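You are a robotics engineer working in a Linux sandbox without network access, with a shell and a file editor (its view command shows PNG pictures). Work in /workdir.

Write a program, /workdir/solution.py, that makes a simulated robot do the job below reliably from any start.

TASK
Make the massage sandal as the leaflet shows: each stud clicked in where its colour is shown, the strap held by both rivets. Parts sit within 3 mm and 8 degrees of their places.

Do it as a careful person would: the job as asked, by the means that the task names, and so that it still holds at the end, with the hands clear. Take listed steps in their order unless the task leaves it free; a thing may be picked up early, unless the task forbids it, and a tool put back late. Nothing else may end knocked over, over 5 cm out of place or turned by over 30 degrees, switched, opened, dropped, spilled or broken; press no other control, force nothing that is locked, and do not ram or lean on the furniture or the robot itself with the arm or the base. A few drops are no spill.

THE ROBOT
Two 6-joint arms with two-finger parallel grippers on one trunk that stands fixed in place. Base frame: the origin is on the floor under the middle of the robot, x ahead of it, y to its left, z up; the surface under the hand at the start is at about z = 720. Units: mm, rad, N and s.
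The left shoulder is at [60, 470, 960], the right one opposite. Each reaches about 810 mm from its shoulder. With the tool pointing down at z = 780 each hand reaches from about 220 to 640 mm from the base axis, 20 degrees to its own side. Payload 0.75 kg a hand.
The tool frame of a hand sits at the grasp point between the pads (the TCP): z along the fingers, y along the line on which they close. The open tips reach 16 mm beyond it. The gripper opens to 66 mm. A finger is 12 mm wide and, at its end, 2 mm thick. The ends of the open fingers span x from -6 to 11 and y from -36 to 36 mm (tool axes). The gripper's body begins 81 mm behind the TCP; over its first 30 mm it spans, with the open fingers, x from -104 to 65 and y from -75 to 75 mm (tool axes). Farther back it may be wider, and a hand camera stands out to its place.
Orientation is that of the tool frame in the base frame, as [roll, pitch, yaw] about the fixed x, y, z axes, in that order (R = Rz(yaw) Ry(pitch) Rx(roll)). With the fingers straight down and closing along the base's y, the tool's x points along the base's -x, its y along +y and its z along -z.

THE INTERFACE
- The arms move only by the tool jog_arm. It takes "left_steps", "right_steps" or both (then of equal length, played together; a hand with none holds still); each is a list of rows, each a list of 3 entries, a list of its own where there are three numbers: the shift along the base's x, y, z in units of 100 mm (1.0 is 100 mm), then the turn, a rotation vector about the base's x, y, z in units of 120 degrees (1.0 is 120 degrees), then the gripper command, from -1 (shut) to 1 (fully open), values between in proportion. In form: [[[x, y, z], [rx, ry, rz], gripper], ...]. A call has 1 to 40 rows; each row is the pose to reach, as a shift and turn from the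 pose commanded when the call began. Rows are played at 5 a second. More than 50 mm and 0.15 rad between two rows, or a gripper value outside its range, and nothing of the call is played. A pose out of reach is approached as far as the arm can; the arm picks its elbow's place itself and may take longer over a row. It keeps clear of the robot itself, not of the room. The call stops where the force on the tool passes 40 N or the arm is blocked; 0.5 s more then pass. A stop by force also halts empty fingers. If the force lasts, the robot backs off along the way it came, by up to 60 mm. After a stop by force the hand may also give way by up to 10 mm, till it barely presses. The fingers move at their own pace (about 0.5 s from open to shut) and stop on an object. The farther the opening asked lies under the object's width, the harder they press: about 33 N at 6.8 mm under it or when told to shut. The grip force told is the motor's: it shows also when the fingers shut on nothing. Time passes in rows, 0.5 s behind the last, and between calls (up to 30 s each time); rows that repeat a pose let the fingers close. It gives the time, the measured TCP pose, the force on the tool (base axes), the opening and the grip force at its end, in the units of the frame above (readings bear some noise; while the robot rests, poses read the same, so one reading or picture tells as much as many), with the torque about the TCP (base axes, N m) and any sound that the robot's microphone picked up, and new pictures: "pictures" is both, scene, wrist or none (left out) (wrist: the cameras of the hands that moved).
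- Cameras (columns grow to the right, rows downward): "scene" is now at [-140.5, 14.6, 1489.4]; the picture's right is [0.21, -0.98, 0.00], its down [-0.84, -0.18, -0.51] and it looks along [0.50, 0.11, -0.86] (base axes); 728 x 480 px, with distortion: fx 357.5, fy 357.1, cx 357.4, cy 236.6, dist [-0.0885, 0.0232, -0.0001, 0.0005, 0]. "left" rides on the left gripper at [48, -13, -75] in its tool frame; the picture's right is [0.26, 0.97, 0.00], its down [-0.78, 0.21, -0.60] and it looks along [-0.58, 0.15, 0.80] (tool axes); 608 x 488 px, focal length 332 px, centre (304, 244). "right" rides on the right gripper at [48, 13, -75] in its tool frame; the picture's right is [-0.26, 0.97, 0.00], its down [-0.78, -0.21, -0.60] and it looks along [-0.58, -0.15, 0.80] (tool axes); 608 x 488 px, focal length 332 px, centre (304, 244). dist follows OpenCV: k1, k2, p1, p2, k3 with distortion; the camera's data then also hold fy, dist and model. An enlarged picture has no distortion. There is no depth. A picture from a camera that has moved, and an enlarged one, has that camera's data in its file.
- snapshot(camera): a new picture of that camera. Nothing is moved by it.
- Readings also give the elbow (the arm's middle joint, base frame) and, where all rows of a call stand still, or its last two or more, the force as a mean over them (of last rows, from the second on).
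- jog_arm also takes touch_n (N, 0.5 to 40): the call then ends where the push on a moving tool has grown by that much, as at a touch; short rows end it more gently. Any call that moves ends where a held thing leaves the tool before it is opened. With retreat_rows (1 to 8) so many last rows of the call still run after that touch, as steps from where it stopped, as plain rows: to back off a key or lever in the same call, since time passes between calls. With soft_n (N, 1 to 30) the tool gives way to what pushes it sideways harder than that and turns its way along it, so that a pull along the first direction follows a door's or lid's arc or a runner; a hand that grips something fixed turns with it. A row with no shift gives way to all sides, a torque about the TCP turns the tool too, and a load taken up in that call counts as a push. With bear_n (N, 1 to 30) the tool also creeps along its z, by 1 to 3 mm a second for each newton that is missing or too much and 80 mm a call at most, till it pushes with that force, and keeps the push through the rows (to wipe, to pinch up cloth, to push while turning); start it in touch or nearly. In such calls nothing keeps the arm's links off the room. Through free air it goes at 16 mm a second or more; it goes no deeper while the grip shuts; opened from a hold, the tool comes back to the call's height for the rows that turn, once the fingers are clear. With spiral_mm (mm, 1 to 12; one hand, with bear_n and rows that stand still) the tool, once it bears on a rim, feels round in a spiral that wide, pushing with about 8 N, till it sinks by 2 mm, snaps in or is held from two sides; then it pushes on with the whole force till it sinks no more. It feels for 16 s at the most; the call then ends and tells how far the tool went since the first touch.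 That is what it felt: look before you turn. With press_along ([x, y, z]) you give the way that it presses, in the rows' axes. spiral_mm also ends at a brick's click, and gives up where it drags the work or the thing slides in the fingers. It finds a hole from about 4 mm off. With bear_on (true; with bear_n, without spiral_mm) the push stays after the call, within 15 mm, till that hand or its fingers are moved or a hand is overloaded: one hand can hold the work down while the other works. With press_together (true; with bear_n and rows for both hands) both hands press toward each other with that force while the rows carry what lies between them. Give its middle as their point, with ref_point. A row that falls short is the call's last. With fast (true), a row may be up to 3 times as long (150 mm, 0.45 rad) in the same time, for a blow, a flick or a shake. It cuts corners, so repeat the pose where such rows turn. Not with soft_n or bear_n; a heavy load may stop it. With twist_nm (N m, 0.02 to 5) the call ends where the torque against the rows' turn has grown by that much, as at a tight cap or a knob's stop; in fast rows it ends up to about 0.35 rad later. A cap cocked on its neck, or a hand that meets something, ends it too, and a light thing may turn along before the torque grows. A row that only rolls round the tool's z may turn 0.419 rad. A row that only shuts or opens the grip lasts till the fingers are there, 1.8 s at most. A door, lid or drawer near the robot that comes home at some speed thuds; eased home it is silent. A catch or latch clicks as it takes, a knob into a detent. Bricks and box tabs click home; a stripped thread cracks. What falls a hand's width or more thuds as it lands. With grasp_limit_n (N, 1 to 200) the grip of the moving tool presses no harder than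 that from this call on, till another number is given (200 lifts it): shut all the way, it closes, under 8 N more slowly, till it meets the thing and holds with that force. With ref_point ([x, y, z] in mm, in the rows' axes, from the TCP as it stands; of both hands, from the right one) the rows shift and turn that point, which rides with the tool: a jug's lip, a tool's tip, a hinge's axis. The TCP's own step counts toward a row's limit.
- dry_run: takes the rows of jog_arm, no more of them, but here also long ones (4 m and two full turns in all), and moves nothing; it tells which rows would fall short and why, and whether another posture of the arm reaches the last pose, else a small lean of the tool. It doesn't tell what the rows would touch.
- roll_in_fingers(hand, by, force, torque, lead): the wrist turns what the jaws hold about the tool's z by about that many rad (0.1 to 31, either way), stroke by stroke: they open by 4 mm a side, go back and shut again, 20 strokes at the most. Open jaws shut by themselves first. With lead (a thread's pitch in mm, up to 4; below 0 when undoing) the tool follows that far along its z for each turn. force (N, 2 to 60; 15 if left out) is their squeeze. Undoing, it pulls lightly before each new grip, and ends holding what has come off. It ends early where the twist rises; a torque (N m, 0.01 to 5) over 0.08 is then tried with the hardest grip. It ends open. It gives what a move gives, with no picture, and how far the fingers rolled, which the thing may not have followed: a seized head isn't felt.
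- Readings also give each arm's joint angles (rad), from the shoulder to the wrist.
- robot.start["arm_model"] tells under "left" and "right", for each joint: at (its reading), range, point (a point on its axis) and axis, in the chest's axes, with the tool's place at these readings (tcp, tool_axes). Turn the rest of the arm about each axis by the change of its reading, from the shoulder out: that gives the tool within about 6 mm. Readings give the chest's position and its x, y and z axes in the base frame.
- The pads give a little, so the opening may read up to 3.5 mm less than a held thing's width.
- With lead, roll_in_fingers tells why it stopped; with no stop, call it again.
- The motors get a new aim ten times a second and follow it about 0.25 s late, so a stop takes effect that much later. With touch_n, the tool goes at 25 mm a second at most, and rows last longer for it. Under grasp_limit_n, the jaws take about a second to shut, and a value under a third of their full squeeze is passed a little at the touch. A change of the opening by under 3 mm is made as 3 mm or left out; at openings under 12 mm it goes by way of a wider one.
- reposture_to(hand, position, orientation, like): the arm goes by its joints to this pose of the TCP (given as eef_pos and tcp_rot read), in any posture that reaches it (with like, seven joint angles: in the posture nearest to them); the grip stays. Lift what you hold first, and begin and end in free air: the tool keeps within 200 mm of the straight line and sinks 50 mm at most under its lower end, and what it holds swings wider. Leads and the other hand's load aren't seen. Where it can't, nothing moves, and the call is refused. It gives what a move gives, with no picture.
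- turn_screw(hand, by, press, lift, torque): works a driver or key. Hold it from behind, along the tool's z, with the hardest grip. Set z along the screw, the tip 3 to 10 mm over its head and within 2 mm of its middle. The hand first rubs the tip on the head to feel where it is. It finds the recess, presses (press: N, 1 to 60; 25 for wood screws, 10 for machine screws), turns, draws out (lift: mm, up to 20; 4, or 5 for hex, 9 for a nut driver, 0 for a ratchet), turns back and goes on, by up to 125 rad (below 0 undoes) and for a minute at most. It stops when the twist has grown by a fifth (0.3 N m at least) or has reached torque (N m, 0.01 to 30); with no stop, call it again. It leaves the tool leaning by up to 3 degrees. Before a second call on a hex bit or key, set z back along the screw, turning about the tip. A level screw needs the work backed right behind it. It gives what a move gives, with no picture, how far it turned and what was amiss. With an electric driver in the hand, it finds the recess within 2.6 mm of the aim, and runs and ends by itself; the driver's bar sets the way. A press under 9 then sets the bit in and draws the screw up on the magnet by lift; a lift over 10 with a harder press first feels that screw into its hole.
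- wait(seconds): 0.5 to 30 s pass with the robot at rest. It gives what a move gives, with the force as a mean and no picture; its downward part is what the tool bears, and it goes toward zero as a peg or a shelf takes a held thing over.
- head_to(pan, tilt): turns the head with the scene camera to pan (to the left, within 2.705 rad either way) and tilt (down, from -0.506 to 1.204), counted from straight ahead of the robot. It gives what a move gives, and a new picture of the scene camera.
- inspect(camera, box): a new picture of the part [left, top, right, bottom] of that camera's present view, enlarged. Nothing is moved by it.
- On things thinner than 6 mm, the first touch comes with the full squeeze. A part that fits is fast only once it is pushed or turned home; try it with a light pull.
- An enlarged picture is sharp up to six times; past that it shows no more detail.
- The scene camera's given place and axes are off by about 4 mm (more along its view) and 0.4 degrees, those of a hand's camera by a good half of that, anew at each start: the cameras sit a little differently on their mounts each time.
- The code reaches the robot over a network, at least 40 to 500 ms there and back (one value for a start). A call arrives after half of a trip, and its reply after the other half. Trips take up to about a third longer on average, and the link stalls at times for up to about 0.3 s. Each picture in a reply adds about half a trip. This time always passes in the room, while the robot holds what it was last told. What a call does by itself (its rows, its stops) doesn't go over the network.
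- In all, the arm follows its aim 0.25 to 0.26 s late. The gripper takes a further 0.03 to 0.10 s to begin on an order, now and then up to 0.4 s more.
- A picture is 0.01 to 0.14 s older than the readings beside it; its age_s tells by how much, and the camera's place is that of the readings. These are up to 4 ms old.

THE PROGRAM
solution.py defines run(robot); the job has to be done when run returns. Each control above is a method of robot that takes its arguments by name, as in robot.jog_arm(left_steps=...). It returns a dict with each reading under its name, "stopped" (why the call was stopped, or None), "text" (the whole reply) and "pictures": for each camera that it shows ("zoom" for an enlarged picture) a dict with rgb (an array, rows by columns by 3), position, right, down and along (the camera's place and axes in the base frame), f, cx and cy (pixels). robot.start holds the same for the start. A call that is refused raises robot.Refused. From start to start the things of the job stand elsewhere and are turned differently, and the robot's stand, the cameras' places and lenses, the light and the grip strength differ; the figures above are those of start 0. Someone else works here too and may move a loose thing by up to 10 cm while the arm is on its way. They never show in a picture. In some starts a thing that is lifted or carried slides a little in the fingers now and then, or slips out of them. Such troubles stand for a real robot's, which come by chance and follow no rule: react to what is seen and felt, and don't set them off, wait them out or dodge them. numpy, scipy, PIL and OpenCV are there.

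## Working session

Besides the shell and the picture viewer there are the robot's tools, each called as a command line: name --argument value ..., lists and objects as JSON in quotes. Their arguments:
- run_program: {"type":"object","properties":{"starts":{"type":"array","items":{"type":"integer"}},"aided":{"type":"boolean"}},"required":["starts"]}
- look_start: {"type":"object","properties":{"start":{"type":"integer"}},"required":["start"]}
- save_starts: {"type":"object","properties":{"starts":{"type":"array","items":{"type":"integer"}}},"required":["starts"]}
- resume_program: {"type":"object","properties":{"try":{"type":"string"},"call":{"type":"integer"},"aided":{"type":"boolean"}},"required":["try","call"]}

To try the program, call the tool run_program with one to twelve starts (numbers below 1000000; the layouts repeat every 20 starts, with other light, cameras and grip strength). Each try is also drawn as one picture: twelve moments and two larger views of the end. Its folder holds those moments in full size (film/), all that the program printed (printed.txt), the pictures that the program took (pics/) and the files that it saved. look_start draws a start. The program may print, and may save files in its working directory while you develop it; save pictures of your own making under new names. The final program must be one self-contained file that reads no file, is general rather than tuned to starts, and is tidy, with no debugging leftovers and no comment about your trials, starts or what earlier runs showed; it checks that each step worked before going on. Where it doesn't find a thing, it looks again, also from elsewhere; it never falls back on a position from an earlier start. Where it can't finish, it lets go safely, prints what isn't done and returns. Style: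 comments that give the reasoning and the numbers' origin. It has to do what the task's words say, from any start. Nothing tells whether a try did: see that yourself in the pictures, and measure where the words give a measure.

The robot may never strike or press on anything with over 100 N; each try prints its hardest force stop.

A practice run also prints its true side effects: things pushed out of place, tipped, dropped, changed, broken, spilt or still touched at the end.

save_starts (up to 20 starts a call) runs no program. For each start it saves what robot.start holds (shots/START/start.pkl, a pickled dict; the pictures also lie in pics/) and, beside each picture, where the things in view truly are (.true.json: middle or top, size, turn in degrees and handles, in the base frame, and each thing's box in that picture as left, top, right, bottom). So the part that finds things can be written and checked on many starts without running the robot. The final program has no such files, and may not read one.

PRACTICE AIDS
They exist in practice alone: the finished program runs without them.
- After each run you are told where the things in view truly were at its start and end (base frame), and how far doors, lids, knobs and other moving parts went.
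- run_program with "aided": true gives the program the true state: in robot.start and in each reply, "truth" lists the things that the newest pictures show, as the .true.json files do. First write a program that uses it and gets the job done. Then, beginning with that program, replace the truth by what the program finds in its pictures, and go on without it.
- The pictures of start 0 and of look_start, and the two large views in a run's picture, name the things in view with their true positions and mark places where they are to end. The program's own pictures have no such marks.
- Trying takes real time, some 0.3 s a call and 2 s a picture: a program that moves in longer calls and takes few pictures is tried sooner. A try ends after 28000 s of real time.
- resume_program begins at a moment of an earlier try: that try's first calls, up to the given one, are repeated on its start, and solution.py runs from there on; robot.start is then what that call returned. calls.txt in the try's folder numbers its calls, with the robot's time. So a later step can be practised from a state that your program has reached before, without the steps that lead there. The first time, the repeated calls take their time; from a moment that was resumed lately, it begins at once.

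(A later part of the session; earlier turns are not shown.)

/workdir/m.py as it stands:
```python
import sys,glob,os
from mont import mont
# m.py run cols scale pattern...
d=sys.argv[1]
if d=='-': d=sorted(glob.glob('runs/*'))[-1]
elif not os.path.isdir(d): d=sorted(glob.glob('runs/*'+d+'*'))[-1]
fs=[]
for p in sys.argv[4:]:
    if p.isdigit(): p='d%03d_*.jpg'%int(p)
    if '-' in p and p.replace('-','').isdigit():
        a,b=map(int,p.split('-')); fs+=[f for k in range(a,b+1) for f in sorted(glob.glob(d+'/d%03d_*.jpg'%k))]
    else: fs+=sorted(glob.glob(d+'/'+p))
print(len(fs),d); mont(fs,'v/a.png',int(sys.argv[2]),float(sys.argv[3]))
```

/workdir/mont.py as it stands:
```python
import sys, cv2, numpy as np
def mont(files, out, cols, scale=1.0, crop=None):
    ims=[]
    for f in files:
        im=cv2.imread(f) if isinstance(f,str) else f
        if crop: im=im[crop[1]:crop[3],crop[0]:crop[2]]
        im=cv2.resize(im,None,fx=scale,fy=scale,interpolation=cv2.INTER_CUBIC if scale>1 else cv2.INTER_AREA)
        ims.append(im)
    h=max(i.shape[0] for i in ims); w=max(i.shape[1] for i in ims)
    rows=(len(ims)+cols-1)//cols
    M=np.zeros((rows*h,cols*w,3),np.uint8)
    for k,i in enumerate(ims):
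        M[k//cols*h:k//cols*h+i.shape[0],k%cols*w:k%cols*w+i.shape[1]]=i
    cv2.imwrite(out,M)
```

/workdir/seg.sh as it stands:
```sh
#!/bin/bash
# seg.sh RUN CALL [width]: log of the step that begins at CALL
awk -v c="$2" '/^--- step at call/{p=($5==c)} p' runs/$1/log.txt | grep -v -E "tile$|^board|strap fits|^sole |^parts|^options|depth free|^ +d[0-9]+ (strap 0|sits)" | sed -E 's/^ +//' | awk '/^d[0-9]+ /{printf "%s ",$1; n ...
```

```bash
cd /workdir && cat src/f_skills.py
```

```text
# ---------------------------------------------------------------- skills
def nearest_blob(view, part, hidden, reach):
    """The patch of a part's colour nearest to where the part should be, if one is within reach (mm)."""
    blobs = find_blobs(view, part.kind, view.scale(part.middle), hidden)
    return cheapest([(reach, None)] + [(norm(b.middle - view.project(part.middle)) / b.scale, b) for b in blobs])[1]


class Hands:
    """What the arms can do with the kit. A skill that does not work raises Failed."""

    def __init__(self, robot):
        self.link = Link(robot)
        self.arms = [Arm(self.link, name) for name in ('left', 'right')]
        self.world = World(self.link)
        self.failures = 0       # since the last step that worked
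        self.silent = {}        # by hole, how often its part was pressed on without a click
        self.doubted = set()    # holes whose part seemed not to stand in them
        self.picked = None      # the part that was picked last, as it lay

    def planner(self, *without, doubt=0):
        for arm in self.arms:
            arm.forget_correction()
        return Planner(self.world, self.arms, without, self.failures + doubt)

    # -------------------------------------------------------- getting about
    def park(self, arm):
        """Beside its own shoulder a hand hides nothing from the scene camera or the other hand.

        With a load it waits low over the bench instead, so that nothing can slip to the floor."""
        if not arm.parked:
            place = (400.0, 620 * arm.side, 870) if arm.kind else (230.0, 640 * arm.side, 1000)
            goal = arm.inverse(np.array(place), lean(0.8 * arm.side, 0))
            arm.follow([goal] if self.world.sole is None else self.planner().route(arm, goal))
            arm.parked = True

    def travel(self, arm, position, axes, planner):
        for other in self.arms:
            if other is not arm:
                self.park(other)
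        arm.forget_correction()
        arm.follow(planner.route(arm, arm.joints_for(position, axes)))
        log('    arrived', arm.name, arm.pose()[0] - position, np.degrees(turn_vector(arm.pose()[1] @ axes.T)))  #DEV
        if norm(arm.pose()[0] - position) > 10:
            arm.line(position, axes)

    def retreat(self, arm):
        """After a failure: lets go of what is not to be carried, and rises."""
        if not arm.parked:
            if not arm.kind and arm.opening == 0:
                arm.let_go(4)
            if arm.pose()[0][2] < SOLE + 130:
                arm.rise(45)

    def set_down_here(self, arm):
        """The last resort for a load: at the waiting place the bench is bare."""
        self.park(arm)
        position, axes = arm.pose()
        arm.line(position + UP * (TABLE + 15 - (position + arm.bulk(arm.width) @ axes.T)[:, 2].min()))
        arm.bear(3, 4)
        arm.let_go(8)
        arm.rise(45)

    # -------------------------------------------------------- looking with a hand
    def blob_of(self, arm, part):
        """A part's patch in an enlarged picture of the hand's camera: whole, or at the second look nearly so."""
        point, width = part.middle, 110
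        for whole in (1, 0.75):
            view = arm.look_at(point, width)
            blob = nearest_blob(view, part, arm.fingers(), width)
            if not blob:
                dump('noblob', view)  #DEV
                width = 170
                continue
            if view.inside(blob.rim, 3).mean() >= whole:
                return blob
            point = view.origin + view.ray(blob.middle) * view.depth(point)
        raise Failed('a %s part is not where it was' % part.kind)

    def examine(self, part):
        """Looks at a part from above to learn what it is and how it rests."""
        world, planner = self.world, self.planner(doubt=part.failures)
        cost, arm, position, axes = planner.viewpoint(part.middle, 100, [a for a in self.arms if not a.kind])
        if cost == np.inf:
            raise Failed('a %s part is out of reach' % part.kind)
        arm.opening = 40
        self.travel(arm, position, axes, planner)
        blob = self.blob_of(arm, part)
        # Seen from straight above, brass may be as bright as plastic; then size and shape decide.
        fits = [(*blob.identify(kind, resting_axes(), blob.view.depth(part.middle), 20), kind)
                for kind in SHAPES if TINTS[kind] == TINTS[part.kind]]
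        flaw, _, axis, part.kind = min(fits, key=lambda fit: fit[0] + 0.4 * (fit[3] != blob.kind(part.kind))
                                       + abs(fit[1][2] - part.middle[2]) / 50)
        log('    kinds', [(f[3], round(float(f[0]), 2)) for f in fits], blob.kind(part.kind))  #DEV
        dump('examine %s %.2f' % (part.kind, flaw), blob.view, part.shape.at(_, axis))  #DEV
        if flaw > 2.5:
            raise Failed('what looked like a %s part is none' % part.kind)
        if abs(axis[2]) > 0.95 or abs(axis[2]) < 0.2:
            axis = unit(axis * ((0, 0, 1) if abs(axis[2]) > 0.5 else (1, 1, 0)))
        level = world.level_under(part.middle, part.ray, blob.on_wood())
        sunk = level > BOARD and axis[2] == -1
        part.rest(axis, level, part.shape.stem * sunk)
        log('examine', part.kind, flaw, part.centre, axis, level, 'seen-off', _ - part.centre, truth(self.link, part.kind, part.centre))  #DEV
        for k in world.open_holes(part.kind) if axis[2] == -1 else ():
            off = norm(np.cross(world.seated_part(k).middle - part.middle, unit(part.ray)))
            if off < 7 and (k in STUDS or world.strap_seated):
                world.parts.remove(part)
                world.filled.add(k)

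    def sight_part(self, arm, part, first, touching=False):
        """Corrects the arm's pose by a part, and the part's heading by what is seen.

        Fingertips that touch what it lies on tell its distance better than its size does."""
        shape, blob = part.shape, self.blob_of(arm, part) if first else None
        view = blob.view if first else arm.look_at(part.middle, 55)

        def fit(centre, axis):
            return trace([view], shape.pieces, (centre, axes_along(axis)), centre,
                         np.r_[np.full(3, 4 if first else 1.5), 0.04, 0.04, 1e-3], arm.fingers(), (2.5, 1.5, 0.8, 0.4, 0.3))

        fits = [] if first else [fit(part.centre, part.axis)]
        if not first and fits[0][2].sum() < 0.75 * fits[0][1].sum():    # play in the joints can shift the hand by 6 mm
            blob = nearest_blob(view, part, arm.fingers(), 14)
        if blob:
            centre = blob.align(shape, part.axis, view.depth(part.middle), 12 if first else 3)
            fits.append(fit(*blob.fit(shape, centre, part.axis, 4 if first else 2, 0.06)))
            if fits[-1][2].sum() < 0.75 * fits[-1][1].sum():    # where it mirrors wood, a part loses its colour
                fits.append(fit(view.origin + view.ray(blob.middle) * view.depth(part.middle) + part.centre - part.middle,
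                                part.axis))
        (centre, axes), shown, good = max(fits, key=lambda f: f[2].sum())
        dump('part', view, arm.fingers())  #DEV
        log('    part', centre - part.centre, axes[:, 2], shown, good)  #DEV
        if shown.sum() < 30 and not first:      # the fingers hide it
            return
        if good.sum() < max(0.25 * shown.sum(), 15):
            raise Failed('the %s part does not look as it should' % part.kind)
        seen, true = centre - axes[:, 2] * 4, part.centre - part.axis * 4
        if touching: log('    TOUCH', part.kind, unit(seen - view.origin)[2], seen[2] - (lowest_tip(*arm.pose()) + true[2] - part.level), arm.read('force'))  #DEV
        if touching and unit(seen - view.origin)[2] < -0.6:
            seen = view.on_level(view.project(seen), lowest_tip(*arm.pose()) + true[2] - part.level)
        arm.correct(seen, true)
        if abs(part.axis[2]) < 0.95:
            part.axis = rz(azimuth_of(axes[:, 2]) - azimuth_of(part.axis)) @ part.axis

    def sight_held(self, arm, view=None):
        """Finds how a part sits in the fingers. They centre it, but it may slide and swing."""
        shape, (centre, axes) = SHAPES[arm.kind], arm.held()
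        view = view or arm.look_at(centre + axes[:, 2] * 2, 50)
        tool = arm.pose()[1]
        near = arm.fingers([-arm.side])
        fits = []
        # Seen end on, with its stem hidden, only a large swing shows.
        end_on = angle_between(centre - view.origin, axes[:, 2]) < 0.35
        swings = (0, 0.5, -0.5, 0.8, -0.8) if end_on else (0, 0.25, -0.25, 0.5, -0.5)
        for slide, swing in itertools.product((0, 3, 6), swings):
            middle = arm.place_of((arm.load[0] - arm.load[1][:, 2] * (5 + slide)) * (1, 0, 1))
            start = tool @ ry(hold_angle(tool, axes[:, 2]) + swing)
            fits.append(trace([view], shape.pieces, (middle + start[:, 2] * 5, start), middle,
                              (1.5, 0.3, 1.5, *((0.003, 0.003) if end_on else (0.025, 0.12)), 1e-3), near, (2.5, 1.5, 0.8, 0.4, 0.3)))
            # Moved toward the camera or away from it, its outline is much the same. A move has to show clearly.
            pose, shown, good = max(fits, key=lambda f: f[2].sum() - 20 * angle_between(f[0][1][:, 2], axes[:, 2])
                                    - 1.5 * norm(f[0][0] - centre))
            if good.sum() > 0.88 * shown.sum():
                break
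        # Its size tells its distance only to a millimetre or two, so that stays unless it has moved.
        old, new = centre + axes[:, 2] * shape.stem, pose[0] + pose[1][:, 2] * shape.stem
        kept = view.origin + (new - view.origin) * view.depth(old) / view.depth(new)
        log('    depth free-kept', view.depth(new) - view.depth(old), 'moved', norm(kept - old), angle_between(axes[:, 2], pose[1][:, 2]))  #DEV
        if norm(kept - old) < 1.5 and angle_between(axes[:, 2], pose[1][:, 2]) < 0.12:
            pose = pose[0] + kept - new, pose[1]
        arm.set_held(pose)
        dump('held', view, near)  #DEV
        log('    held', arm.load[0], np.degrees(hold_angle(tool, pose[1][:, 2])), arm.load[1][1, 2], shown, good, len(fits))  #DEV
        if good.sum() < 0.35 * shown[0]:        # the stem may be in its hole
            raise Failed('the %s part in the hand does not look as it should' % arm.kind)

    def sight_sole(self, arm, local, first, close=None):
        """Corrects the arm's pose by the holes and studs round a point of the sole."""
        world, point, view = self.world, self.world.on_sole(local), arm.look()
        (marks, pieces), hidden = world.marks(), arm.covers()

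        def fit(pose):
            return trace([view] + [close] * bool(close), pieces, pose, pose[0] + pose[1] @ local,
                         np.repeat((1.5, 0.015), 3), hidden, (2, 1.2, 0.6, 0.4))

        fits = [] if first else [fit(world.sole)]
        if first or fits[0][2].sum() < 0.55 * fits[0][1].sum():
            spots = find_spots(view, 2 * int(7 * view.scale(point)) + 1, hidden)
            pose, seen = match_spots(view, spots, marks, world.sole, point, np.repeat((8, 0.05) if first else (4, 0.03), 3))
            log('    spots', len(spots), [int(m) for m in seen])  #DEV
            # Any two spots fit some pose. They count only if the rims bear them out.
            fits += [f for f in [fit(pose)] if len(seen) > 2 or len(seen) == 2 and f[2].sum() > 0.6 * f[1].sum()]
        if not fits:
            dump('nosole', view, dots=spots)  #DEV
            raise Failed('the sole is not where it was')
        pose, shown, good = max(fits, key=lambda f: f[2].sum())
        dump('sole', view, hidden[:2])  #DEV
        log('    sole', pose[0] + pose[1] @ local - point, np.degrees(turn_vector(pose[1] @ world.sole[1].T)), shown.sum(), good.sum())  #DEV
        if shown.sum() < 70 and good.sum() < 30 and not first:      # the hand hides it
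            return
        if good.sum() < max(0.4 * shown.sum(), 25):
            raise Failed('the sole does not look as it should')
        arm.correct(pose[0] + pose[1] @ local, point, world.sole[1] @ pose[1].T)

    def come_over_sole(self, arm, local, position, axes, planner):
        """Goes to hover over a pose of the tool, by way of a place that has a good view of the sole."""
        lookout, above = planner.lookout(arm, position, axes), planner.ground.hover(arm, position, axes, arm.width)
        self.travel(arm, lookout, axes, planner)
        self.sight_sole(arm, local, True)
        if norm(lookout - above) > 10:
            arm.line(np.r_[above[:2], max(above[2], lookout[2])], axes)

    # -------------------------------------------------------- studs and rivets
    def grip(self, part, grasp, planner):
        """Comes down over a part, looking as it goes, and shuts the fingers on it."""
        arm, axes, point, planned = grasp.arm, grasp.axes, grasp.point, part.axis
        # A small head that lies flat slips from under tips that are 2 mm too high, so they feel for the board.
        touching = lowest_tip(part.centre - axes @ point, axes) < part.level + 1

        def aligned():
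            return rz(azimuth_of(part.axis) - azimuth_of(planned)) @ axes

        def miss():
            return norm((part.centre - arm.place_of(point)) @ aligned() * (1, 0.5, 0.8))

        arm.opening = 50        # at first the hand may be 15 mm off, and a finger must not hide the part
        self.travel(arm, planner.ground.hover(arm, part.centre - axes @ point, axes, arm.opening), axes, planner)
        self.sight_part(arm, part, True)
        arm.opening = grasp.opening
        arm.bring(point, part.centre + UP * 14, aligned(), 3, pace=15)
        self.sight_part(arm, part, False)
        for attempt in range(3):
            arm.line(part.centre + UP * 7 - aligned() @ point, aligned(), pace=15)
            for height in (3.5, 0):
                if not arm.blocked():
                    arm.ease(point, part.centre + UP * height)
            if touching:
                arm.bear(2, 1.2)
            self.sight_part(arm, part, False, touching)
            if miss() > 2.5 and not touching and not arm.blocked():
                arm.ease(point, part.centre)
                self.sight_part(arm, part, False)
            if miss() > 0.9 and not touching and not arm.blocked():
                arm.ease(point, part.centre)
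            log('    grip miss', (part.centre - arm.place_of(point)) @ aligned(), arm.blocked())  #DEV
            # A finger that has come down on a neighbour gets no lower next time either.
            good = miss() < (3.5 if arm.blocked() and attempt else 1.4 + 0.8 * attempt)
            if arm.blocked():
                arm.let_off()
            if good:
                break
        else:
            raise Failed('the fingers do not get round a %s part' % part.kind)
        arm.set_held((part.centre, axes_along(part.axis)))
        arm.load[0][1] -= (arm.load[0] - arm.load[1][:, 2] * 4 - point + axes.T @ planned * 4)[1]      # the jaws centre it
        arm.shut()
< truncated lines 258-303 >
...ld_angle(np.eye(3), arm.load[1][:, 2]))
            return turn_onto(axes @ arm.load[1][:, 2], lean(azimuth, slant)[:, 2]) @ axes

        def off():
            return norm((arm.place_of(tip()) - mouth)[:2])

        def depth():
            return mouth[2] - arm.place_of(tip())[2]

        def check_hold(view=None):
            """A part that has moved needs a new plan. With its stem in the hole, its lean shows less well."""
            self.sight_held(arm, view)
            if (angle_between(arm.load[1][:, 2], planned[1][:, 2]) > (0.17 if depth() < 2.5 else 0.35)
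                    or (planned[0] - arm.load[0]) @ planned[1][:, 2] > 4):
                raise Failed('the %s part has moved in the fingers' % arm.kind)

        def sight(height):
            close = arm.look_at(mouth + UP * (height / 2 + 5), 50 + height)
            check_hold(close)
            self.sight_sole(arm, world.seat(k), False, close)
            # What counts in the end is where this one hole shows.
            pose, _, good = trace([arm.carried(close)], [world.rim(k)], world.sole, mouth,
                                  (0.7, 0.7, 0.3, 1e-4, 1e-4, 1e-4), arm.covers(), (0.8, 0.4))
            if good.sum() > 9:
                arm.correct(pose[0] + pose[1] @ world.seat(k), mouth)
            elif k in self.doubted and height > 10 and self.stands(arm, close, k):
                world.filled.add(k)
                raise Failed('a %s part stands in that hole after all' % arm.kind)
            dump('close', close)  #DEV
            log('    tip', arm.place_of(tip()) - mouth, arm.held()[1][:, 2], 'hole', good, pose[0] - world.sole[0])  #DEV
            return arm.carried(close)

        self.come_over_sole(arm, world.seat(k), mouth - upright() @ tip(), upright(), planner)
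        for attempt in range(6):
            arm.bring(tip(), mouth + UP * 13, upright(), 3, pace=15)
            sight(13)
            arm.line(mouth + UP * 7.5 - upright() @ tip(), upright(), pace=8)
            arm.ease(tip(), mouth + UP * 4)
            sight(4)
            for height in (2, 1.5, 1):
                arm.ease(tip(), mouth + UP * height)
                if off() < 0.4:
                    break
            arm.ease(tip(), mouth - UP * 2)
            state(arm, 'stroke %.1f %s' % (depth(), np.round(arm.place_of(tip()) - mouth, 1)[:2]))  #DEV
            arm.bear(3, 1.6)
            state(arm, 'bear %.1f' % depth())  #DEV
            if depth() < 2.5:
                # A tip that rests beside the hole is level with it, which tells how far off along the view it is.
                view, seen = sight(0), arm.place_of(tip())
                slide = view.on_level(view.project(seen), mouth[2]) - seen
                if depth() < 1.2 and norm(slide) < 5:
                    arm.set_held((arm.held()[0] + slide, arm.held()[1]))
                log('    SLIDE', arm.kind, slide @ unit(seen - view.origin), 'off', off(), depth())  #DEV
                # The tip's chamfer finds the hole from 1.2 mm off. Dragged from farther, a part may swing.
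                if off() > 1.2 + 0.7 * attempt:
                    continue
            # The last third of a stem may go in only under pressure. Feeling round may
            # wrench a rivet's long stem in the fingers, so that is first set down anew.
            if depth() < 0.6 * shape.stem and (k in STUDS or attempt > 1):
                arm.feel(3 if depth() < 2.5 else 1.5)
                state(arm, 'felt %.1f %s' % (depth(), np.round(arm.place_of(tip()) - mouth, 1)[:2]))  #DEV
                if self.link.clicks == clicks:      # the hand also sinks if the part gives way in the fingers
                    check_hold()
                    log('    CHECKED', arm.kind, depth(), angle_between(arm.load[1][:, 2], planned[1][:, 2]), (planned[0] - arm.load[0]) @ planned[1][:, 2])  #DEV
            if depth() > 0.6 * shape.stem or self.link.clicks > clicks:
                break
            dump('missed', arm.look_at(mouth, 50))  #DEV
        else:
            raise Failed('the %s part does not go into its hole' % arm.kind)
        kind = arm.kind  #DEV
        arm.kind = None         # from here on it stays in the sole
        world.filled.add(k)
        self.doubted.discard(k)
        self.silent[k] = 0
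        if self.link.clicks == clicks:
            arm.press(26)       # the head slides in the fingers at about 22 N, which reads as 26
        arm.let_go(3)
        arm.rise(45)
        if self.link.clicks > clicks:
            world.clicked.add(k)
        log('SET', kind, k, k in world.clicked, 'attempt', attempt, truth(self.link, kind, mouth))  #DEV

    def stands(self, arm, view, k):
        """Whether a head shows upright over hole k. Pressed on, a part that has toppled could shoot off."""
        world, shape = self.world, SHAPES[KINDS[k]]
        centre = world.on_sole(world.seat(k) + UP * 2)
        pose, shown, good = trace([view], shape.pieces[:1], (centre, DOWN), centre, (0.7, 0.7, 2, 0.03, 0.03, 1e-3),
                                  arm.covers(), (2.5, 1.5, 0.8, 0.4))
        dump('stands', view)  #DEV
        log('    STANDS', KINDS[k], shown, good, pose[0] - centre)  #DEV
        return good.sum() >= max(0.85 * shown.sum(), 15) and norm((pose[0] - centre)[:2]) < 4.5

    def press_home(self, k):
        """Presses on the dome of a part that stands in hole k, with the fingers shut."""
        world, planner = self.world, self.planner(k)
        local = world.seat(k) + UP * (SHAPES[KINDS[k]].height + 1)
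        top, clicks = world.on_sole(local), self.link.clicks
        cost, arm, point, axes = planner.pressing(top)
        if cost == np.inf:
            raise Failed('a %s part cannot be pressed home' % KINDS[k])
        arm.opening = arm.width = 0
        self.come_over_sole(arm, local, top - axes @ point, axes, planner)
        # Drawn back along the fingers, the camera sees past their tips.
        for way in (axes[:, 2] * -28, UP * 4):
            arm.bring(point, top + way, axes, norm(way) / 4, pace=15)
            close = arm.look_at(top, 60)
            self.sight_sole(arm, local, False, close)
            if way[2] > 10 and k not in self.doubted and not self.stands(arm, arm.carried(close), k):
                self.doubted.add(k)
                world.filled.discard(k)
                raise Failed('a %s part does not stand in its hole' % KINDS[k])
        arm.bring(point, top + UP * 2, axes, 0.8, pace=8)
        arm.bear(3, 1.2)
        state(arm, 'dome %.1f' % (arm.place_of(point) - top)[2])  #DEV
        # Push fits take up to 25 N; a call stops by itself at 40 N.
        if self.link.clicks == clicks:
            arm.press(36)
        arm.rise(45)
        self.silent[k] = 0 if self.link.clicks > clicks else self.silent.get(k, 0) + 1
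        log('PRESSED', k, not self.silent[k], self.silent[k], truth(self.link, KINDS[k], top))  #DEV
        # No two pushes are quite alike, and only a straight one takes. After six the other parts get their turn.
        if 0 < self.silent[k] < 6:
            self.doubted.discard(k)
            raise Failed('a %s part did not click' % KINDS[k])
        world.clicked.add(k)

    def tow(self, k, grasp, pulls):
        """Draws the sole along by the stud in hole k, and looks after each pull how it has followed."""
        world, arm = self.world, grasp.arm
        self.grip(world.seated_part(k), grasp, self.planner(k))
        heights, level, clicks, blind = world.heights(['sole']), arm.pose()[0][2], self.link.clicks, 0
        for _ in range(8):
            pulls = [pull for pull in pulls if abs(pull) > 4]
            if not pulls:
                break
            pull = pulls[0] * min(1, 70 / abs(pulls[0]))
            arm.line(np.r_[arm.pose()[0][:2] + (pull.real, pull.imag), level - 1], pace=8)
            state(arm, 'pulled %s' % np.round(pulls))  #DEV
            pin, yaw = np.r_[arm.held()[0][:2], SOLE], azimuth_of(world.sole[1][:, 0])
            for step in [complex(*(pin - world.on_sole(HOLES[k]))[:2]) / 4] * 4:
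                yaw = trail(yaw, complex(*HOLES[k, :2]), step, np.mean(GYRATION))
            try:
                world.fit_sole(HOLES[k], pin, (yaw, yaw - 0.2, yaw + 0.2), 4, 2)
            except Failed:      # the arm hides the sole; its law has to do, but not twice
                world.sole, blind = (pin - rz(yaw) @ HOLES[k], rz(yaw)), blind + 1
            log('    towed', np.degrees([yaw, azimuth_of(world.sole[1][:, 0])]), blind)  #DEV
            guess = [pull for pull in [pulls[0] - pull] + pulls[1:] if abs(pull) > 4]
            gain, pulls = plan_tow(world, self.arms, k, grasp, heights, guess or [0])
            if gain < 0.5 or blind > 1:
                break
        if arm.pose()[0][2] > level + 2:        # it has lifted this end of the sole
            arm.bear(2, 1.2)
        arm.let_go(4)
        if self.link.clicks < clicks:
            world.clicked.discard(k)
        arm.rise(45)

    # -------------------------------------------------------- the strap
    def sight_strap(self, arm, pose, first):
        """The strap's pose as the hand's camera sees it."""
        view = arm.look_at(pose[0] + pose[1] @ STRAP_MIDDLE, 190 if first else 140)
        spread = np.array((9, 9, 9, 0.08, 0.08, 0.1) if first else (3, 3, 3, 0.06, 0.04, 0.04))
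        # The search settles in the wrong place now and then, so it begins from several poses.
        pivot = pose[0] + pose[1] @ (np.mean(BAND), 0, 25)
        poses = [shifted(pose, pivot, spread * x) for x in np.r_[np.zeros((1, 6)), np.eye(6)[2:4], -np.eye(6)[2:4]] * 0.6]
        if first:       # the scene camera may have taken front for back
            poses += [shifted(p, pivot, np.array([0, 0, 0, 0, 0, np.pi])) for p in poses]
        seen, score = max((match_stitches(view, p, spread, arm.fingers()) for p in poses), key=lambda m: m[1])
        dump('strap %.0f' % score, view, arm.fingers())  #DEV
        log('    strap', score, seen[0] + seen[1] @ STRAP_MIDDLE - pose[0] - pose[1] @ STRAP_MIDDLE, np.degrees(turn_vector(pose[1].T @ seen[1])))  #DEV
        if score < (0.5 if first else 5):       # from afar, many stitches run into one another
            raise Failed('the strap is not where it was')
        return seen

    def sight_outline(self, arm, pose, first):
        """The same, more roughly, from a side where no stitches show."""
        view, seen = arm.look(), pose
        for reaches in ((9, 7, 5), (4, 3, 2), (2, 1))[not first:]:
            seen, shown, good = trace([view], STRAP, seen, seen[0] + seen[1] @ STRAP_MIDDLE, (5, 5, 5, 0.05, 0.05, 0.05),
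                                      arm.fingers(), reaches)
        dump('outline', view, arm.fingers())  #DEV
        log('    outline', shown.sum(), good.sum(), seen[0] + seen[1] @ STRAP_MIDDLE - pose[0] - pose[1] @ STRAP_MIDDLE, np.degrees(turn_vector(pose[1].T @ seen[1])))  #DEV
        return seen if good.sum() > 0.25 * shown.sum() else pose

    def pick_strap(self, arm, hold):
        world, planner = self.world, self.planner('strap')
        sight = self.sight_strap if hold.width > 30 else self.sight_outline
        arm.opening = min(hold.width + 26, FULL_OPENING)
        position, axes = tool_for(world.strap, hold.load)
        self.travel(arm, position - axes[:, 2] * 55, axes, planner)
        for distance in (22, 0, None):
            seen = sight(arm, world.strap, distance == 22)
            middle = world.strap[0] + world.strap[1] @ STRAP_MIDDLE
            arm.correct(seen[0] + seen[1] @ STRAP_MIDDLE, middle)
            flipped = seen[1][:, 0] @ world.strap[1][:, 0] < 0
            world.strap = middle - seen[1] @ STRAP_MIDDLE, seen[1]
            if flipped:
                raise Failed('the strap stands the other way round')
            position, axes = tool_for(world.strap, hold.load)
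            if distance is not None:
                arm.bring(np.zeros(3), position - axes[:, 2] * distance, axes, 4 if distance else 2, pace=15)
        arm.set_held(world.strap)
        arm.shut()
        state(arm, 'shut')  #DEV
        if abs(arm.width - hold.width) > 6:
            raise Failed('the fingers missed the strap')
        arm.kind, arm.tries = 'strap', 0
        arm.rise(25)
        arm.set_held(sight(arm, arm.held(), False))
        log('    load', arm.load[0] - hold.load[0], np.degrees(turn_vector(hold.load[1].T @ arm.load[1])))  #DEV
        if hold.width > 30 and arm.load[0][2] > hold.load[0][2] + 7:
            self.release_strap(arm)
            raise Failed('the strap slid in the fingers')

    def put_strap(self, arm, pose):
        """Stands the strap on the table."""
        position, axes = tool_for(pose, arm.load)
        self.travel(arm, position + UP * 40, axes, self.planner('strap'))
        arm.bring(np.zeros(3), position + UP * 10, axes, 3, pace=15)
        self.release_strap(arm)

    def release_strap(self, arm):
        arm.bear(3, 2.4)
        state(arm, 'stood')  #DEV
        self.world.strap = arm.held()
        arm.let_go(8)
        arm.line(arm.place_of(-UP * 20), pace=15)       # else a finger could catch under the arch
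        arm.rise(40)

    def seat_strap(self, arm):
        """Sets the strap's four pegs into their holes."""
        world, planner = self.world, self.planner('strap')
        middle = HOLES[PEGS].mean(0)

        def tips():
            position, axes = arm.held()
            return position + (HOLES[PEGS] - UP * PEG) @ axes.T - world.on_sole(HOLES[PEGS])

        def goal(height):
            """The middle between the pegs in the tool frame, its place at this height, and the tool's axes."""
            return (arm.load[0] + arm.load[1] @ (middle - UP * PEG), world.on_sole(middle) + UP * height,
                    tool_for(world.sole, arm.load)[1])

        def sight():
            arm.set_held(self.sight_strap(arm, arm.held(), False))
            self.sight_sole(arm, middle, False)
            log('    tips', tips())  #DEV

        self.come_over_sole(arm, middle, *tool_for(world.sole, arm.load), planner)
        for _ in range(4):
            arm.bring(*goal(15), 3, pace=10)
            sight()
            arm.bring(*goal(9), 4, pace=10)
            arm.ease(*goal(5))
            sight()
            for height in (3, 2.3, 1.6):
                arm.ease(*goal(height))
                if norm(tips()[:, :2]).max() < 0.7:
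                    break
            arm.ease(*goal(-2))
            state(arm, 'stroke %s' % np.round(tips()[:, 2], 1))  #DEV
            arm.bear(4, 1.6)
            state(arm, 'bear %s' % np.round(tips()[:, 2], 1))  #DEV
            if tips()[:, 2].mean() > -3:
                arm.feel(3)
                state(arm, 'felt %s' % np.round(tips()[:, 2], 1))  #DEV
            sight()
            if tips()[:, 2].max() < -2.5:
                break
        else:
            raise Failed('the pegs of the strap do not go into their holes')
        arm.kind = None
        arm.press(18)
        arm.let_go(8)
        world.strap = world.sole
        arm.rise(50)
```

```bash
cd /workdir && ./seg.sh 075_start5018 809 220; ./seg.sh 075_start5018 864 220; ./seg.sh 075_start5018 890 220 | head -20
```

```text
--- step at call 809 t 1754.8 cpu 139.07
arrived right [0.37, 1.08, 1.31] [0.16, 0.09, 0.19]
kinds [('yellow', 3.59), ('brass', 0.47)] brass
d310 examine brass 0.47 [365.3, -87.0, 736.0] [0.86, -0.51, 0.0] 730.0 seen-off [4.3, -6.2, 0.4] ([366.0, -90.0, 736.0], -121.0, 90)
hemmed set()
PICK left brass [365.3, -87.0, 736.0] [0.86, -0.51, 0.0] tool [0.55, -0.33, -0.77] angle 50.0 width 12 25
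arrived left [-0.44, -0.37, 0.93] [0.21, 0.22, -0.08]
d311 part [-12.1, -6.9, 0.4] [0.85, -0.52, 0.06] [58.0, 47.0] [55.0, 47.0]
miss [-0.25, -0.29, -0.48] [-1.8, 5.9, 2.6]
d312 part [0.2, 4.1, 0.4] [0.85, -0.52, 0.04] [57.0, 45.0] [51.0, 45.0]
ease [-0.41, 1.16, -0.84] [-0.7, 5.4, 0.0, -7.3, -6.3, 9.6] [-0.7, 0.8, 1.6]
ease [0.05, -1.02, 2.49] [-1.5, 6.4, 0.0, -15.2, -13.0, 19.3] [-1.5, 1.5, 4.4]
d313 part [-0.48, 1.17, 1.2] [0.85, -0.52, 0.01] [58.0, 44.0] [50.0, 44.0]
TOUCH brass -0.96 -1.35 [-2.1, 2.0, 8.5]
grip miss [-1.41, -1.7, -1.23] False
ease [0.08, 1.7, -2.26] [-1.8, 6.7, 0.0, -16.9, -12.9, 20.0] [-0.8, 3.4, 1.9]
ease [1.72, -0.07, 1.41] [-0.7, 3.6, 0.0, -11.2, -12.3, 16.3] [-0.5, 1.2, 2.0]
d314 part [0.08, -0.62, -1.75] [0.85, -0.52, 0.02] [59.0, 45.0] [55.0, 45.0]
TOUCH brass -0.96 -1.46 [-1.9, 6.3, 7.8]
grip miss [-1.86, 0.5, -1.56] False
ease [0.67, -0.8, -0.03] [0.08, 2.48, -0.9, -0.27, -0.91, 1.03] [-2.4, 6.3, 2.8]
ease [0.95, -1.35, 2.47] [0.3, 5.5, -0.0, 0.0, -1.5, 1.7] [0.1, -0.4, 2.5]
d315 part [0.15, 0.12, -0.44] [0.85, -0.52, -0.01] [59.0, 43.0] [56.0, 43.0]
TOUCH brass -0.96 -0.86 [-1.8, 6.6, 6.8]
grip miss [-1.23, -0.96, -1.08] False
squeeze 3 11.8
squeeze 10 11.5
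squeeze 200 10.7
[shut] 1841.6 [348.8, -80.6, 743.0] F [0.0, 0.9, 3.0] w 10.7  
d316 held [9.1, 0.0, 16.9] 48.47 0.03 [46.0, 43.0] [43.0, 43.0] 1
USE brass 48.47 2.71 10 6.02
arrived left [1.32, 1.63, -0.46] [0.3, 0.21, 0.32]
spots 10 [5, 8, 7, 9]
d317 sole [-14.1, -0.3, -6.3] [-1.44, 2.32, 0.34] 308 278.0
miss [0.24, -0.5, 0.42] [-2.8, 3.0, 1.8]
d318 held [9.1, 0.1, 16.9] 48.37 0.02 [46.0, 43.0] [41.0, 43.0] 1
d319 sole [-0.69, 1.3, 1.43] [0.26, 0.04, 0.08] 446 378.0
d320 tip [0.4, -1.0, 11.1] [0.0, -0.01, -1.0] hole [28.0] [0.06, 0.16, 0.08]
ease [0.97, -1.33, 1.15] [-0.2, 11.8, -4.6, -3.4, 1.5, 3.7] [0.2, 1.7, 2.4]
d321 held [9.2, 0.2, 17.0] 48.66 0.02 [46.0, 43.0] [43.0, 43.0] 1
d322 sole [-0.16, -0.18, -0.22] [-0.07, -0.01, 0.04] 438 372.0
d323 tip [1.1, -1.2, 5.2] [-0.0, 0.0, -1.0] hole [28.0] [-0.02, 0.16, 0.11]
ease [-0.07, 0.11, -0.12] [0.3, 6.0, -0.0, 4.4, -1.9, -3.3] [-1.4, 2.8, 1.7]
ease [-0.34, 0.76, -0.52] [-0.0, 11.9, -5.1, -3.3, 0.5, 4.2] [-1.5, 3.9, 2.9]
[stroke 2.5 [-0.3  0.8]] 1872.9 [376.7, 135.6, 786.8] F [-1.5, 3.9, 2.9] w 10.7  
[bear 5.0] 1875.5 [378.0, 134.8, 784.3] F [-2.4, 4.6, 5.2] w 10.7  
d324 miss [2.24, 0.61, 1.47] [2.1, -3.0, -2.9]
d325 held [8.4, 0.7, 19.4] 58.7 0.0 [46.0, 48.0] [39.0, 48.0] 1
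FAILED the brass part has moved in the fingers
--- step at call 864 t 1881.4 cpu 143.04
USE brass 58.7 inf None None
USE brass 58.7 inf None None
USE brass 58.7 4.92 10 4.71
arrived left [-2.63, -0.29, -1.22] [0.2, 0.25, -0.21]
spots 7 [3, 4, 2, 5, 9]
d330 sole [4.9, 10.8, -5.2] [1.62, -0.21, 2.79] 336 309.0
miss [-0.35, -0.01, 0.02] [-2.0, 2.1, 1.9]
d331 held [9.2, 0.5, 19.1] 55.75 0.01 [45.0, 46.0] [40.0, 46.0] 1
d332 sole [0.13, 1.06, -0.15] [0.2, 0.19, 0.02] 542 488.0
d333 tip [0.1, -1.1, 12.6] [0.02, 0.01, -1.0] hole [27.0] [0.14, 0.13, 0.04]
ease [-0.08, -0.26, -1.46] [-0.2, 12.5, -2.4, 4.1, -2.0, -7.9] [-2.1, 1.5, 1.6]
d334 held [8.8, 0.5, 19.4] 57.79 0.01 [45.0, 48.0] [40.0, 48.0] 1
d335 sole [0.43, -0.23, 0.57] [-0.11, -0.08, -0.1] 481 448.0
d336 tip [-0.68, -0.21, 2.08] [-0.0, 0.1, -1.0] hole [22.0] [0.04, 0.15, 0.04]
ease [-0.93, 0.35, -0.57] [-0.33, 0.02, -1.03, -0.82, -1.95, -0.47] [-2.5, 1.1, 1.9]
ease [0.2, -0.45, 0.53] [-0.08, 1.12, -2.91, -0.44, -0.57, 0.32] [-3.1, 1.7, 2.0]
ease [0.96, -0.71, 0.75] [-0.22, 1.91, -0.0, -0.79, -1.06, -0.22] [-1.8, 1.1, 1.7]
ease [0.47, 0.55, -0.09] [-0.0, 8.8, -0.2, 3.5, -0.6, -5.9] [-2.6, 1.5, 1.6]
[stroke 2.1 [0.5 0.5]] 1925.5 [383.3, 142.3, 787.8] F [-2.6, 1.5, 1.6] w 10.7  
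[bear 5.3] 1928.0 [383.2, 140.8, 784.5] F [-4.4, 1.2, 6.1] w 10.7  
d337 miss [0.75, -2.0, 1.57] [2.2, -2.2, -3.9]
d338 held [9.4, 0.4, 17.4] 73.04 -0.02 [47.0, 49.0] [38.0, 38.0] 15
FAILED the brass part has moved in the fingers
--- step at call 890 t 1934.2 cpu 146.51
d340 strap [374.4, 97.3, 786.1] [0.4, 0.7, -26.1] ([376.0, 94.0, 787.0], -27.0, 0)
FAILED there is no place for the brass
```

```bash
cd /workdir && sed -n 256,306p src/f_skills.py; ./seg.sh 075_start5018 743 220 | tail -32;  ./seg.sh 075_start5018 784 220 | head -8; sed -n 855,892p runs/075_start5018/calls.txt | cut -c1-260
```

```text
        arm.load[0][1] -= (arm.load[0] - arm.load[1][:, 2] * 4 - point + axes.T @ planned * 4)[1]      # the jaws centre it
        arm.shut()
        state(arm, 'shut')  #DEV
        # The pads give, so the opening reads up to 3.5 mm less than the part is wide.
        # From end to end, a pad may pass the stem and bear on the head's underside, which holds as well.
        widths = (grasp.width, part.shape.height) if abs(axes[:, 1] @ planned) > 0.9 else (grasp.width,)
        if not any(-4 < arm.width - width < 1.5 for width in widths):
            raise Failed('the fingers missed a %s part' % part.kind)

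    def pick(self, part, grasp):
        arm = grasp.arm
        try:
            self.grip(part, grasp, self.planner(part))
        except Failed:
            self.world.missed.append((part.centre - grasp.axes @ grasp.point, grasp.axes))
            raise
        finally:
            self.world.parts.remove(part)       # whatever came of it, it may have moved
        arm.kind, arm.tries, self.picked = part.kind, 0, part
        level = arm.pose()[0][2]
        for _ in range(3):
            arm.rise(45)
            if arm.pose()[0][2] > level + 20:
                break
            arm.give_way()      # pushed sideways, a stem jams in the rack
            state(arm, 'JAMMED')  #DEV
        if held_to_set_in(arm):
            self.sight_held(arm)

    def lay(self, arm, position, axes):
        """Lays the part in the hand down on the board."""
        self.travel(arm, position + UP * 45, axes, self.planner())
        arm.bring(np.zeros(3), position + UP * 8, axes, 3, pace=15)
        arm.bear(3, 2.4)
        state(arm, 'laid %.1f' % (arm.pose()[0] - position)[2])  #DEV
        arm.let_go(4)
        arm.rise(45)

    def set_in(self, arm, k, azimuth, slant):
        """Puts the part in the hand into hole k, leaning toward the azimuth, and presses it home."""
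        world, shape, planner = self.world, SHAPES[arm.kind], self.planner()
        mouth, clicks, planned = world.on_sole(world.seat(k)), self.link.clicks, arm.load

        def tip():
            return arm.load[0] + arm.load[1][:, 2] * shape.stem

        def upright():
            axes = lean(azimuth, hold_angle(np.eye(3), arm.load[1][:, 2]))
            return turn_onto(axes @ arm.load[1][:, 2], lean(azimuth, slant)[:, 2]) @ axes

        def off():
miss [1.27, 0.94, -0.67] [-1.3, 2.5, 1.3]
d289 strap 32.35 [-0.68, 1.53, -0.5] [-0.18, 0.06, 0.12]
miss [-0.71, -0.55, 0.39] [-2.1, 4.2, 0.6]
d290 strap 32.6 [-0.07, 1.08, 0.04] [-0.0, 0.01, 0.02]
squeeze 3 48.8
squeeze 10 48.5
squeeze 200 48.5
[shut] 1649.5 [292.4, -4.7, 784.8] F [-1.8, 4.0, 1.7] w 48.5  
d291 strap 27.03 [0.01, -0.44, 0.27] [-0.0, -0.39, 0.05]
load [0.56, -0.2, -0.87] [0.08, 0.01, 0.16]
arrived left [0.36, -0.07, 1.14] [0.06, 0.13, -0.1]
spots 11 [7, 0, 1, 9, 2]
d292 sole [2.0, -6.2, 1.1] [-2.0, -1.62, 1.6] 383 368.0
miss [1.79, -0.76, 2.84] [0.4, -0.9, 1.0]
d293 strap 32.52 [-0.18, 0.36, 0.03] [-0.09, 0.31, -0.15]
d294 sole [-0.27, -0.23, 0.56] [0.14, -0.05, 0.04] 399 381.0
tips [[-1.5, 1.4, 11.6], [-1.7, 1.2, 11.2], [-2.0, 1.7, 12.0], [-2.2, 1.5, 11.6]]
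miss [0.57, -0.64, 0.69] [-2.9, 3.9, 0.6]
ease [0.81, -0.58, 0.91] [0.0, 6.0, 0.0, 0.1, -7.7, -6.3] [-1.7, 2.1, -0.4]
d295 strap 32.47 [-0.05, 0.21, -0.04] [-0.02, 0.03, -0.03]
d296 sole [-0.04, 0.23, 0.14] [-0.18, 0.02, 0.03] 382 363.0
tips [[1.2, -0.7, 5.7], [1.0, -1.0, 5.8], [0.6, -0.3, 5.7], [0.4, -0.5, 5.8]]
ease [0.06, -0.81, 2.22] [-0.1, 4.7, 1.0, 1.1, -1.6, 8.6] [-0.6, 0.2, 0.6]
ease [0.28, 0.35, -0.47] [-0.2, 5.0, 0.8, -2.0, -2.2, -10.3] [0.3, 0.9, 1.7]
ease [-0.31, 0.06, -0.27] [-0.0, 7.1, 0.0, 2.2, -6.1, 3.3] [-3.0, 3.4, 0.6]
[stroke [-2.1 -2.2 -2.3 -2.4]] 1679.1 [389.9, 74.7, 811.2] F [-3.0, 3.4, 0.6] w 48.1  
[bear [-5.9 -6.1 -6.1 -6.3]] 1681.6 [389.7, 73.9, 807.4] F [-4.7, 5.6, 6.7] w 48.1  
d297 strap 28.13 [0.23, 0.24, 0.02] [1.08, -0.0, -0.3]
d298 sole [-0.22, 0.02, -0.34] [0.06, 0.02, 0.05] 431 410.0
tips [[0.2, -0.0, -4.8], [0.2, -0.0, -5.0], [0.2, 0.1, -6.4], [0.1, 0.0, -6.6]]
[press 7] 1685.6 [390.2, 73.6, 807.4] F [-1.8, 2.5, 16.8] w 48.1  
[let off] 1687.2 [390.1, 73.6, 807.6] F [-3.9, 4.7, 6.3] w 48.1  
--- step at call 784 t 1691.4 cpu 135.11
hemmed set()
PICK right brass [325.7, -194.9, 736.0] [-0.46, 0.89, -0.0] tool [0.08, -0.15, -0.98] angle -100.0 width 12 25
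arrived right [-0.06, 0.3, 1.41] [0.14, 0.43, 0.27]
d303 part [7.2, -7.5, -3.0] [-0.46, 0.89, 0.05] [59.0, 50.0] [42.0, 49.0]
miss [0.32, 1.24, 1.09] [-0.8, -1.2, 2.0]
d304 part [0.2, 0.0, 5.8] [-0.46, 0.89, -0.06] [59.0, 42.0] [57.0, 42.0]
ease [0.12, 0.33, 0.99] [-0.4, 10.9, -0.0, -3.7, 0.4, 2.5] [-1.7, -1.6, 0.5]
855 1867.7 s jog_arm
856 1868.1 s inspect
857 1868.8 s snapshot
858 1871.0 s jog_arm
859 1872.9 s jog_arm
860 1875.5 s jog_arm
861 1875.9 s inspect
862 1878.2 s jog_arm
863 1878.6 s inspect
864 1881.4 s jog_arm
865 1889.6 s jog_arm
866 1890.0 s inspect
867 1890.9 s inspect
868 1891.6 s inspect
869 1892.2 s inspect
870 1893.1 s inspect
871 1893.8 s inspect
872 1904.2 s jog_arm
873 1904.7 s snapshot
874 1907.1 s jog_arm
875 1909.6 s jog_arm
876 1910.0 s inspect
877 1910.7 s snapshot
878 1913.3 s jog_arm
879 1916.3 s jog_arm
880 1916.9 s inspect
881 1917.5 s snapshot
882 1919.7 s jog_arm
883 1921.7 s jog_arm
884 1923.6 s jog_arm
885 1925.5 s jog_arm
886 1928.0 s jog_arm
887 1928.5 s inspect
888 1930.8 s jog_arm
889 1931.3 s inspect
890 1934.2 s jog_arm
891 1942.2 s jog_arm
892 1943.7 s head_to
```

```bash
cd /workdir && python3 m.py runs/075_start5018 4 0.7 321 323 324 325 334 336 337 338 && echo ok
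```

```text
8 runs/075_start5018
ok
```

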